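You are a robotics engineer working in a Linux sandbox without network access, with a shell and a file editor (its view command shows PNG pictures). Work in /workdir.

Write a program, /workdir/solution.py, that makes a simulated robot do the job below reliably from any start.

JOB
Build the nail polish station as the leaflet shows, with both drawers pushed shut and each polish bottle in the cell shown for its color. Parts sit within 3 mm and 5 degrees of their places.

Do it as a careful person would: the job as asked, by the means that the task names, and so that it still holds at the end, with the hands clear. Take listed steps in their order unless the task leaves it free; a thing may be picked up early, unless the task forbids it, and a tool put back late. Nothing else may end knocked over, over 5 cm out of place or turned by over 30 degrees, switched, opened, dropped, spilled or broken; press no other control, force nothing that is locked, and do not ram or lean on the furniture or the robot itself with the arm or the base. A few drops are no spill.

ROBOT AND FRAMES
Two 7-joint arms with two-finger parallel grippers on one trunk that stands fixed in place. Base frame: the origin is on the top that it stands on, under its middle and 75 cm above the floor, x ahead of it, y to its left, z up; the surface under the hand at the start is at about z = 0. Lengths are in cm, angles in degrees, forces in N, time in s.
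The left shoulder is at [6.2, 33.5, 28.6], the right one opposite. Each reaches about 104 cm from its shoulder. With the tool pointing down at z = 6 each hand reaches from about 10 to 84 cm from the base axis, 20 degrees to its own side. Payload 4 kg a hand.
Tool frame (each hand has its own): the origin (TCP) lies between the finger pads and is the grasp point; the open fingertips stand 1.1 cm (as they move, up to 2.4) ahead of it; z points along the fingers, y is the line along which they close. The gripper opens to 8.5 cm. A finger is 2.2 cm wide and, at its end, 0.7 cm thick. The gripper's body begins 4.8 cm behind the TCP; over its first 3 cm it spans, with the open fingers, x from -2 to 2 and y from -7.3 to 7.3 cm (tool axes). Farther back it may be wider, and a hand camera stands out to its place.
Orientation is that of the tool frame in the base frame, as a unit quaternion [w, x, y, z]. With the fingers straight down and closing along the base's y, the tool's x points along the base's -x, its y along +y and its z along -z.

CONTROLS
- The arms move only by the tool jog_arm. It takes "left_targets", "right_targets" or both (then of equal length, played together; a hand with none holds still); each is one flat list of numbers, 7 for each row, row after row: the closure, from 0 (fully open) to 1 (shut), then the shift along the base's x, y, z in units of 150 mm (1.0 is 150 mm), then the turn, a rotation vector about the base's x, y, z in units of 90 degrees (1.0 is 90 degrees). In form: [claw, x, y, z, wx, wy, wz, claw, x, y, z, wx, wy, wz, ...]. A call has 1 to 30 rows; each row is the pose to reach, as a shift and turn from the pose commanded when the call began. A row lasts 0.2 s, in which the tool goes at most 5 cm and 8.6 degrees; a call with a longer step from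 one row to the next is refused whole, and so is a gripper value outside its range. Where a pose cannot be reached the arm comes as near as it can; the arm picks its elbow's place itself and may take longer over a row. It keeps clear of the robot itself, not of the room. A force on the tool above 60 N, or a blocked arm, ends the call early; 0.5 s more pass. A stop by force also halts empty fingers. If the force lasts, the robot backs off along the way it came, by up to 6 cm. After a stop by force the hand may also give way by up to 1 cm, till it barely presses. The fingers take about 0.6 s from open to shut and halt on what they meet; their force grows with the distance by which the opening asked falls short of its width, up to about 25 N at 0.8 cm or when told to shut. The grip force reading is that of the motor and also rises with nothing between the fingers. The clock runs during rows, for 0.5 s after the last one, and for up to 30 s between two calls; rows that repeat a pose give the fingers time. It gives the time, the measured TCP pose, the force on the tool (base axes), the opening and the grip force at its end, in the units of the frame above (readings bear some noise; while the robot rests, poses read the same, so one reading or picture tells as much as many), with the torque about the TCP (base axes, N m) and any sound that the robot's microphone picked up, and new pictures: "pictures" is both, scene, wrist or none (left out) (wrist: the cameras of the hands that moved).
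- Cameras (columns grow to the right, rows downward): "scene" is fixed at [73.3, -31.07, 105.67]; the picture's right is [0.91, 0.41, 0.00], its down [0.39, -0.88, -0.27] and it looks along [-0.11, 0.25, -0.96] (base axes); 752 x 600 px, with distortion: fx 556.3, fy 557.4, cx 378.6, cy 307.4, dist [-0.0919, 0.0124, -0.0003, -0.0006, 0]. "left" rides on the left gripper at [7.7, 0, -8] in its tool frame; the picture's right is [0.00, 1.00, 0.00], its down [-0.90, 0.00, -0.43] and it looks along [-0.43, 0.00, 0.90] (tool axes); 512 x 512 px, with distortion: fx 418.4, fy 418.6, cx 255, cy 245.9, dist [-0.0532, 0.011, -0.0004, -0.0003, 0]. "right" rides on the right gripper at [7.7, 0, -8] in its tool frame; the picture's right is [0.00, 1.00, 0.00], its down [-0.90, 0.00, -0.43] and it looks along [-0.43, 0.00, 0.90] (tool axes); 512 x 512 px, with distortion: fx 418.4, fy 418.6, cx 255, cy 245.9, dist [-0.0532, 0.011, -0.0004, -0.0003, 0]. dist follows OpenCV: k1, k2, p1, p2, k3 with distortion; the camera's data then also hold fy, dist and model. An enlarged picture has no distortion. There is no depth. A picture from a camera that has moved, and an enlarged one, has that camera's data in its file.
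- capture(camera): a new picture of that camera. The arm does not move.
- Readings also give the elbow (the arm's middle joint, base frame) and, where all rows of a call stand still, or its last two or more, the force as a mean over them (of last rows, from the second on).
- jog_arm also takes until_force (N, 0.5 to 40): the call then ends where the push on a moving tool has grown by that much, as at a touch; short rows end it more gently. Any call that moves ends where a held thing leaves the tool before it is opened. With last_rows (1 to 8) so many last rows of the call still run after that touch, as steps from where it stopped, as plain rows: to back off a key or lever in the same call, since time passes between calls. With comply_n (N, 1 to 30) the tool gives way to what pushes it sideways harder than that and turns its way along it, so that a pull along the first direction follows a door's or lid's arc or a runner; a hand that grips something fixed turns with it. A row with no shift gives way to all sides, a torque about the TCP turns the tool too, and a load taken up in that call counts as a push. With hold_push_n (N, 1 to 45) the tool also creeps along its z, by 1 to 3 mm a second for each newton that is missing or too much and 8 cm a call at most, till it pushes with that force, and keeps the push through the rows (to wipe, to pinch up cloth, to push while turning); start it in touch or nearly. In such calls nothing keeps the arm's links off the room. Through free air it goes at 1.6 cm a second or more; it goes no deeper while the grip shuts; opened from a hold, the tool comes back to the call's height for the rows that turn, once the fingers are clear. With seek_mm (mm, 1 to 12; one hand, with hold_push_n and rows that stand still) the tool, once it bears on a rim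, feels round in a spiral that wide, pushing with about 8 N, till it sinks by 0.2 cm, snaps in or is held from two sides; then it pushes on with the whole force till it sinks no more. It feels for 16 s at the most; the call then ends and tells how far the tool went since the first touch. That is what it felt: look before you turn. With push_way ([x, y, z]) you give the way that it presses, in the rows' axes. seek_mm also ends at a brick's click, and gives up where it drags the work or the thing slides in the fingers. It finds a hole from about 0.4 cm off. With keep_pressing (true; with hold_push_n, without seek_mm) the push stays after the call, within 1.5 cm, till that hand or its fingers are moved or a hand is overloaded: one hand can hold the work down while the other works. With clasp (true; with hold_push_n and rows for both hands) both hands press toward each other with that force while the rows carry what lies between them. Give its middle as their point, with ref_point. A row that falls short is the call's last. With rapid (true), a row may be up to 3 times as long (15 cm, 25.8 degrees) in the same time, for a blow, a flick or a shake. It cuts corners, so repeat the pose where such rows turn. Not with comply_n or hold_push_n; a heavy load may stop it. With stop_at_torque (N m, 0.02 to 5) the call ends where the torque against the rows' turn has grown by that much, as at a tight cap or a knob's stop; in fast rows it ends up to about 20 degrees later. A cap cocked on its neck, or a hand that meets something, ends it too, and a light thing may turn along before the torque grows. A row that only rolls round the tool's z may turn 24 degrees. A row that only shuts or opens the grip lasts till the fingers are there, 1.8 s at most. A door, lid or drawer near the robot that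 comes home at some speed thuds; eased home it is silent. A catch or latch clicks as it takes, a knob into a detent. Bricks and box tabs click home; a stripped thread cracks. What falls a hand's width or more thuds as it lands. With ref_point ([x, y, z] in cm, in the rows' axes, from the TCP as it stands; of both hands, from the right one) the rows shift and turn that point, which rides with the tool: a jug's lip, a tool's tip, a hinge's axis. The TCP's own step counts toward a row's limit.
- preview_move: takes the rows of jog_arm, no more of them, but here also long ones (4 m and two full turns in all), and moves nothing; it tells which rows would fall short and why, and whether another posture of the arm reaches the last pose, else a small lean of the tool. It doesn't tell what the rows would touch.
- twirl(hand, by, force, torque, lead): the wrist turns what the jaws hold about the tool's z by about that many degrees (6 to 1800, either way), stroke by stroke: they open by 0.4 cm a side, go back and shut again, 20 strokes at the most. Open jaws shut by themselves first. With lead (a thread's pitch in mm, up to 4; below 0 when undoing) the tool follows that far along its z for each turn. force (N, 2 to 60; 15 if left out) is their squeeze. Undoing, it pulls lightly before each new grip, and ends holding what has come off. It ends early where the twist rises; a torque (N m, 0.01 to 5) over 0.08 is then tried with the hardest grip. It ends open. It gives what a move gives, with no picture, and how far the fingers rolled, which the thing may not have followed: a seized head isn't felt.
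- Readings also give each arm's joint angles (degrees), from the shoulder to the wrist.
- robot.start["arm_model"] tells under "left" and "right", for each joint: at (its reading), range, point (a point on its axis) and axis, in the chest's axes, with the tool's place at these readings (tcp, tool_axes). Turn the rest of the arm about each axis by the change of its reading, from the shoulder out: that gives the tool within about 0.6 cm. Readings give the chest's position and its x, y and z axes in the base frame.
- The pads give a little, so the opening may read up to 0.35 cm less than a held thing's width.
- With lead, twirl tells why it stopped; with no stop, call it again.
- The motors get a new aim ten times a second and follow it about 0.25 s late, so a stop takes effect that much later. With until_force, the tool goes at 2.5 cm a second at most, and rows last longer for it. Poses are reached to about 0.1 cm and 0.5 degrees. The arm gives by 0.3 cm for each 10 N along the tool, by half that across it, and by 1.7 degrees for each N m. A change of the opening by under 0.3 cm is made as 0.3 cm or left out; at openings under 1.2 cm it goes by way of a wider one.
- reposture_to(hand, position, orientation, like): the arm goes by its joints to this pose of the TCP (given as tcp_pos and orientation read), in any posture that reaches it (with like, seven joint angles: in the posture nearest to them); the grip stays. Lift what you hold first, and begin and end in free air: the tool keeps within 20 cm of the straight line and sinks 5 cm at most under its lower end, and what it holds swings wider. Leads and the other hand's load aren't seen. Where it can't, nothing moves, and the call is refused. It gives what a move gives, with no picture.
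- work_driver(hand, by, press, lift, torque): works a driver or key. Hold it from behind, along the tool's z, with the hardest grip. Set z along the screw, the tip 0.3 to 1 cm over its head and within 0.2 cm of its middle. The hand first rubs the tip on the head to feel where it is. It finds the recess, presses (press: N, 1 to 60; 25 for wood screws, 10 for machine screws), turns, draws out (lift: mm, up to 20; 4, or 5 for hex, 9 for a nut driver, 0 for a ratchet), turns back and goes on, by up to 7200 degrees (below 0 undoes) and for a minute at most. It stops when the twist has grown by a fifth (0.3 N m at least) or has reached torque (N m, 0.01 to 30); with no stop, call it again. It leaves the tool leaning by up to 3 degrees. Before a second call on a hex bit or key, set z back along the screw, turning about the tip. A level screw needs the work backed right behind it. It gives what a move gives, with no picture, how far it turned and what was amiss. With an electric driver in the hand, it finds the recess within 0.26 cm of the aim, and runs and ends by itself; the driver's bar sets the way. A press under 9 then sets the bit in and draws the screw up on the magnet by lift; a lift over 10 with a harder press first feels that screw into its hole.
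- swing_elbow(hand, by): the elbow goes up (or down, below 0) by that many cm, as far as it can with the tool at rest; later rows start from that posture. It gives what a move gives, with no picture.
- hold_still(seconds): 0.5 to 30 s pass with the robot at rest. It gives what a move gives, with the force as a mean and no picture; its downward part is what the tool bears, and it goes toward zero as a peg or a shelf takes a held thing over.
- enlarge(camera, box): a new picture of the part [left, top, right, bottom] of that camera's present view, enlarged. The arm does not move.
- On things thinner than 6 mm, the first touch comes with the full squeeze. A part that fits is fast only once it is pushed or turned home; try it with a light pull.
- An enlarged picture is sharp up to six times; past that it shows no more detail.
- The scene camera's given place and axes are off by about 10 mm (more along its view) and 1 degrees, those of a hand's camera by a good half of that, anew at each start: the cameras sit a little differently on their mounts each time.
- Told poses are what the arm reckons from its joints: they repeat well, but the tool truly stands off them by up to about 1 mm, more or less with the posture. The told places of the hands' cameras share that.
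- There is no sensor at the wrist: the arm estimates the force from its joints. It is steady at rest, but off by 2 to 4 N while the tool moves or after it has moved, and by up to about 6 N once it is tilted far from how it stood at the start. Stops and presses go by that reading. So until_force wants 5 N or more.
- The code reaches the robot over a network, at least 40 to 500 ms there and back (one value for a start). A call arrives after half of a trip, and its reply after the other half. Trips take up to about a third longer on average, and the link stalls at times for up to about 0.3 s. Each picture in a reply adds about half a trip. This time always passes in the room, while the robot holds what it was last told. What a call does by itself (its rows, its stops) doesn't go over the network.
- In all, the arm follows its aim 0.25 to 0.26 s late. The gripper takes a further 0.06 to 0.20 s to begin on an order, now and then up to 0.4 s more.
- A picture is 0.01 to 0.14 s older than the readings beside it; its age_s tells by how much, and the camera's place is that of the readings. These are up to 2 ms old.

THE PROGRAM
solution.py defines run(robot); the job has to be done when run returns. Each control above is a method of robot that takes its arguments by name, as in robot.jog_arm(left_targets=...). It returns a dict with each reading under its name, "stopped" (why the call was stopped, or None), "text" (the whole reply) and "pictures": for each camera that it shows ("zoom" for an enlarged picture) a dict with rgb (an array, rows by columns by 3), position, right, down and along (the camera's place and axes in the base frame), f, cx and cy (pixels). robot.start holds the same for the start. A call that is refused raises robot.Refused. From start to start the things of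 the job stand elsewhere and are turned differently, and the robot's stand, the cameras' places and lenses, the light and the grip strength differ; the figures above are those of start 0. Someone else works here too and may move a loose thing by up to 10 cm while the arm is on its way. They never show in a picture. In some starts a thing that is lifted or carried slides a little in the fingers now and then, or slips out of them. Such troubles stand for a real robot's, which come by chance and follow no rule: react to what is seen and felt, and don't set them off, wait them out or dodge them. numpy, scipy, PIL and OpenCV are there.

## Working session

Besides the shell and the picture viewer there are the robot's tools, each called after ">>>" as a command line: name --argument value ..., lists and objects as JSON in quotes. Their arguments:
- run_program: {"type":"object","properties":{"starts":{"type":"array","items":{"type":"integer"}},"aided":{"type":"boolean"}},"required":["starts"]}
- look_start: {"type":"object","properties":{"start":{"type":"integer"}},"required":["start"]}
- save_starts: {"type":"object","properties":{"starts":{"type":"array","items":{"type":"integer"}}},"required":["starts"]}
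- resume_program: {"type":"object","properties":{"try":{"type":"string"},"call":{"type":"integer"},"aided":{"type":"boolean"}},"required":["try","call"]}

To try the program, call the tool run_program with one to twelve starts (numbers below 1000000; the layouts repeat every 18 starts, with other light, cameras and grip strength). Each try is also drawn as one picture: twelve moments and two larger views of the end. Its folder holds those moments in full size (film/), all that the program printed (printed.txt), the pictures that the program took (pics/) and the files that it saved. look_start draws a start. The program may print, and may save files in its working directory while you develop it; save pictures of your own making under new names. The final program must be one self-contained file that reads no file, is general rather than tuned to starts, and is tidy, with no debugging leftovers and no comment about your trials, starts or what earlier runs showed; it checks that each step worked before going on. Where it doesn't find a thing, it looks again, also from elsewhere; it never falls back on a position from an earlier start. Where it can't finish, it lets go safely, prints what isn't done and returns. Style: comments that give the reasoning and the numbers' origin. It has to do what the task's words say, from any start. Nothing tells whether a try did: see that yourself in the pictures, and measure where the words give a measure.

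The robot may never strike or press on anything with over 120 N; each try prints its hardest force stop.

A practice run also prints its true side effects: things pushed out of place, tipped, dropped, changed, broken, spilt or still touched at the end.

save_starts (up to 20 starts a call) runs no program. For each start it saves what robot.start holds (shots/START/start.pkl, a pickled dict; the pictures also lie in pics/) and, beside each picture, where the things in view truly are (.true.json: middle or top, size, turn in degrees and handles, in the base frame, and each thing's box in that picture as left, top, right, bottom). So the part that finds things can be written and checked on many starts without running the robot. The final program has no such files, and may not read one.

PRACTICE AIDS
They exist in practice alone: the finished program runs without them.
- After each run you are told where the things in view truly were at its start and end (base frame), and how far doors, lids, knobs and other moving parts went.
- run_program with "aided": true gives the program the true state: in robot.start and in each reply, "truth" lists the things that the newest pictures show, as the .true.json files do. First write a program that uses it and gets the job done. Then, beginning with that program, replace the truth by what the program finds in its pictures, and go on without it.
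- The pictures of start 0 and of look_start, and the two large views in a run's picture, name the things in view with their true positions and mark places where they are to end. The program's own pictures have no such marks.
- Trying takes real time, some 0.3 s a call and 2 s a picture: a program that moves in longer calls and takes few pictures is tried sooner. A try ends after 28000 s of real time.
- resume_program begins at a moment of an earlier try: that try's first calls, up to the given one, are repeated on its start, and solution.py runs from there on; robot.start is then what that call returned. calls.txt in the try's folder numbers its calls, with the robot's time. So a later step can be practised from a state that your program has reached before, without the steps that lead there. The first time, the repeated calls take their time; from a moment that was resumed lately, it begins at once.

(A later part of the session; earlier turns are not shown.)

View /workdir/v/ends58.jpg

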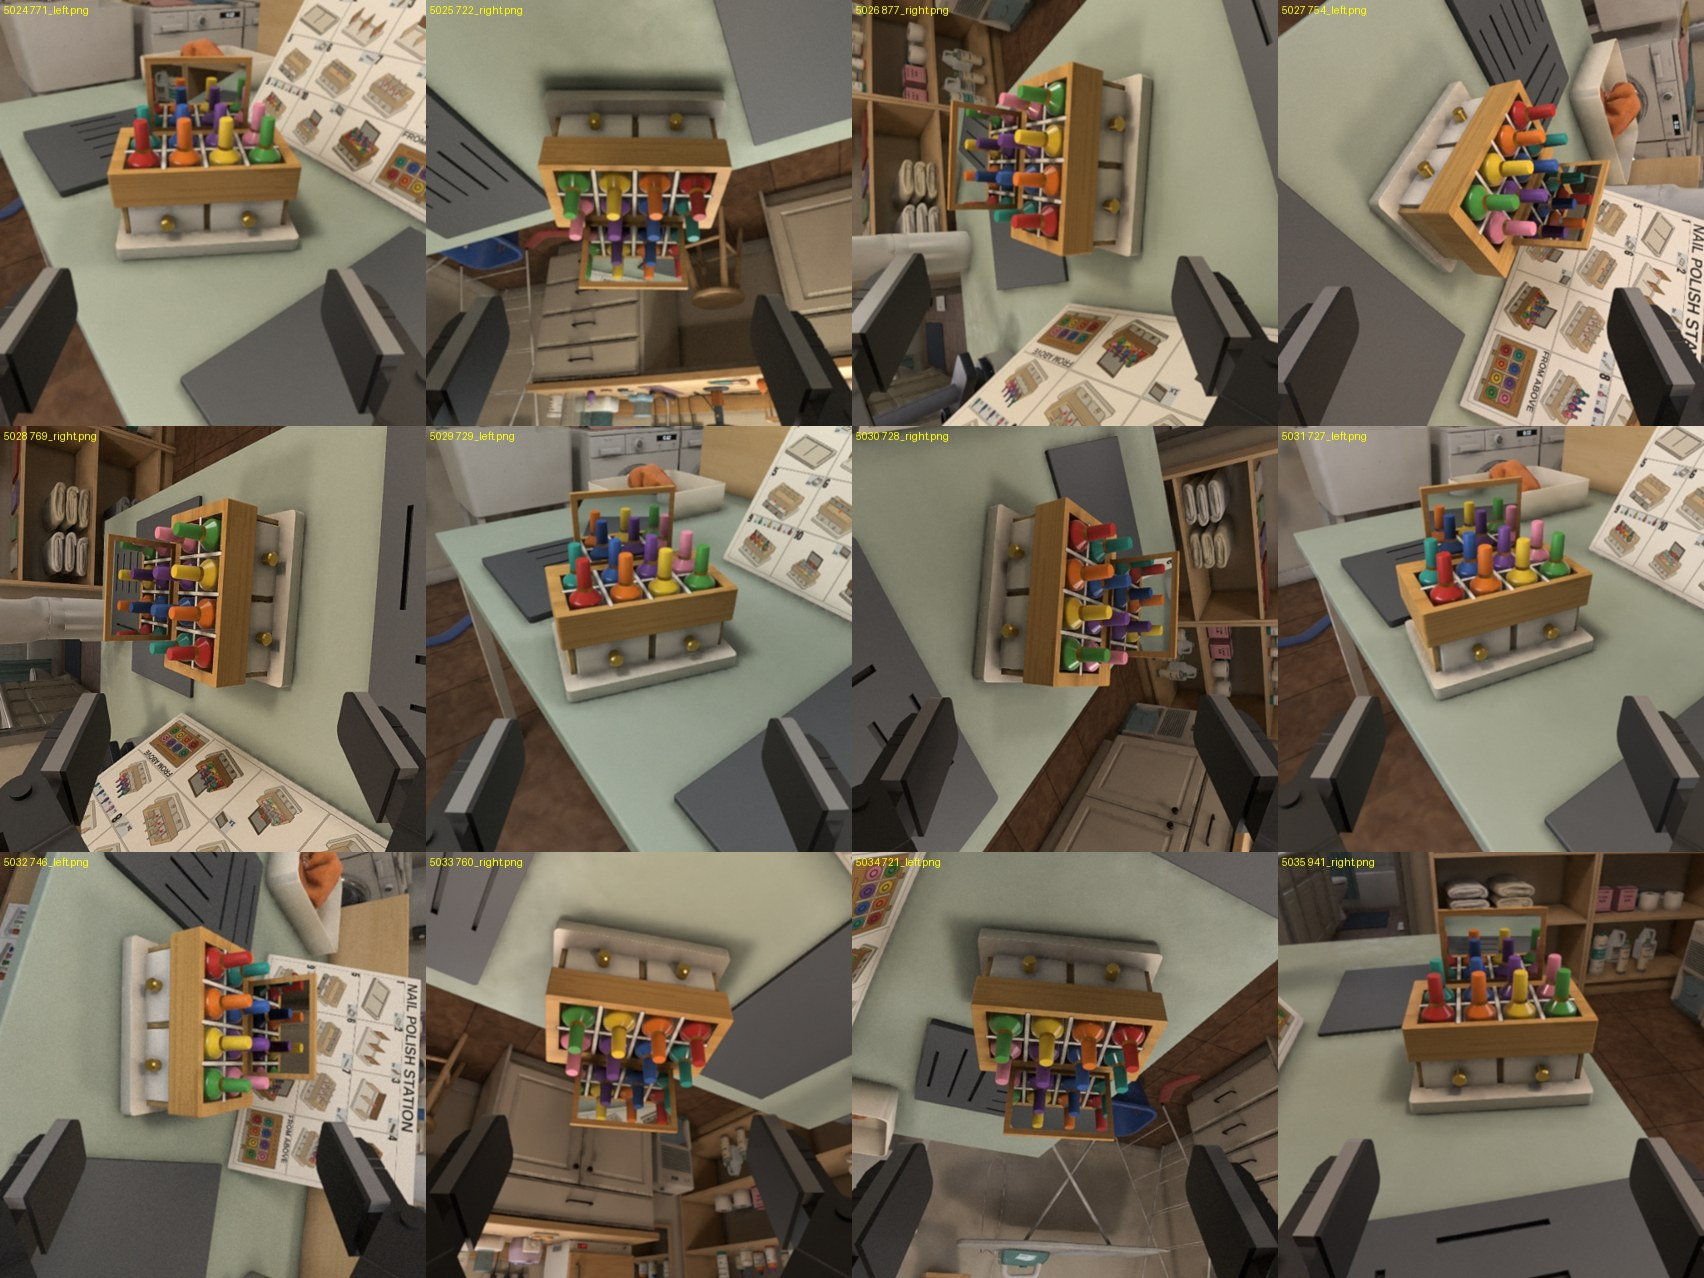

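View /workdir/runs/058_start5035/film.png

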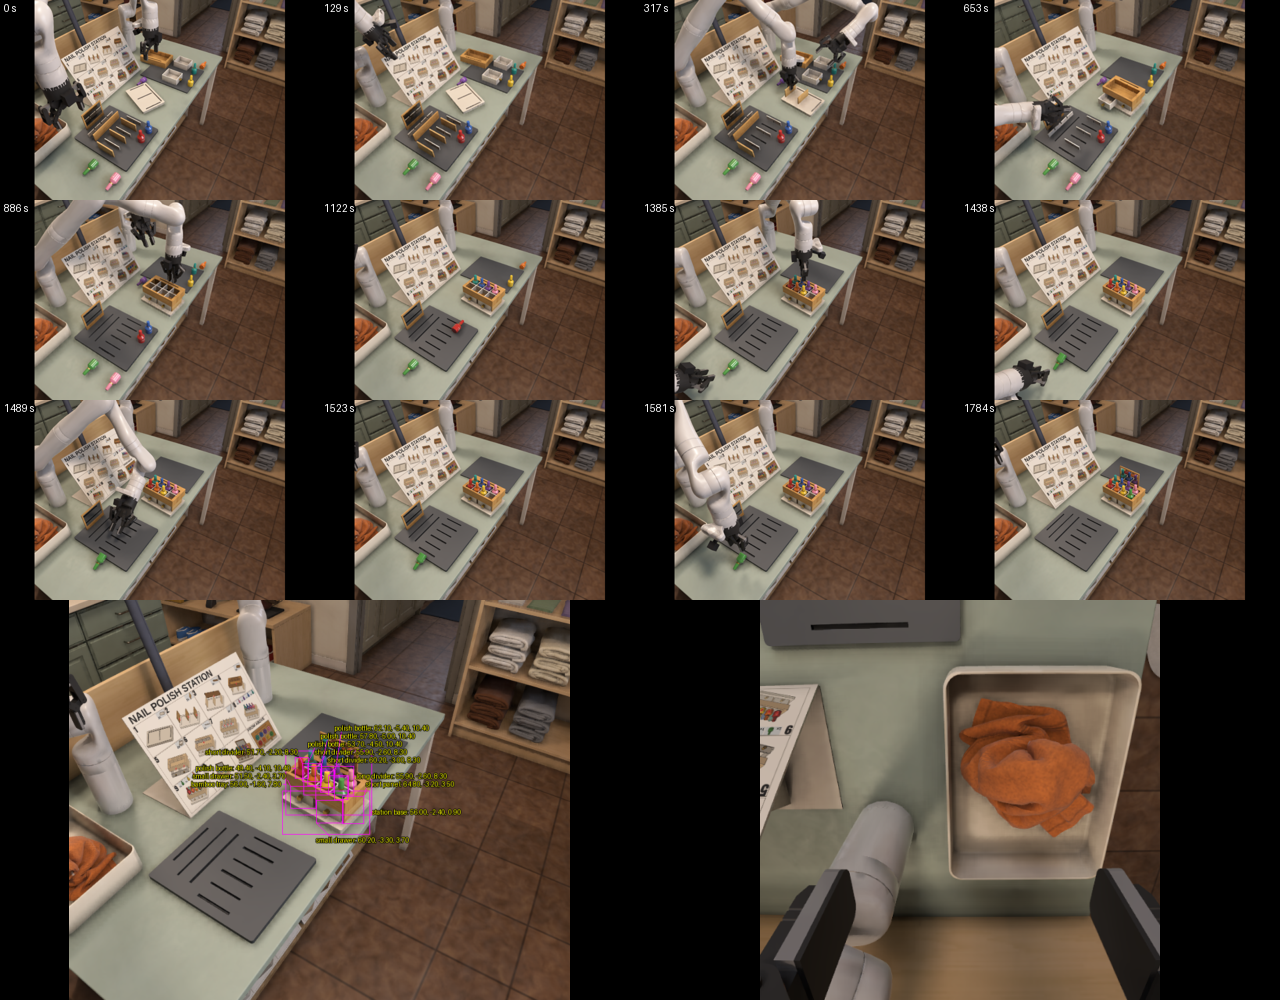

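```bash
cd /workdir && cmp solution.py runs/058_start5035/solution.py && echo "same as tried"; python3 -m py_compile solution.py && echo compiles; grep -n -i "DEV\b\|TRACE\|checkpoint\|pickle\|open(\|truth\|imwrite\|\bstart [0-9]\|\btrial\|earlier run" solution.py; grep -n "^import\|^from\|print(" solution.py
```

```text
same as tried
compiles
1501:    def lies_open(self, thing):
1752:        if self.lies_open(plate):       # from so far off, it may seem to lie up to 4 mm inside the ground
1966:        options, grips = [], GRIPS[thing.shape] + (pinches(thing) if self.lies_open(thing) else [])
1977:                                & (np.trace(relative, axis1=2, axis2=3) > 2 + 2 * np.cos(np.radians(25))))
2248:        if self.lies_open(thing) and grip not in GRIPS[thing.shape]:
2542:        elif not (self.use_another(thing) or self.lies_open(thing) and self.shove(thing) or self.stand_up(thing)):
12:import collections
13:import functools
14:import itertools
16:import cv2
17:import numpy as np
18:from scipy.optimize import least_squares
19:from scipy.spatial.distance import cdist
20:from scipy.spatial.transform import Rotation
2742:                print(f'{what}: {trouble}')
2785:                print(trouble)
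2787:            print('Not done:', ', '.join(what for what, _ in undone))
```

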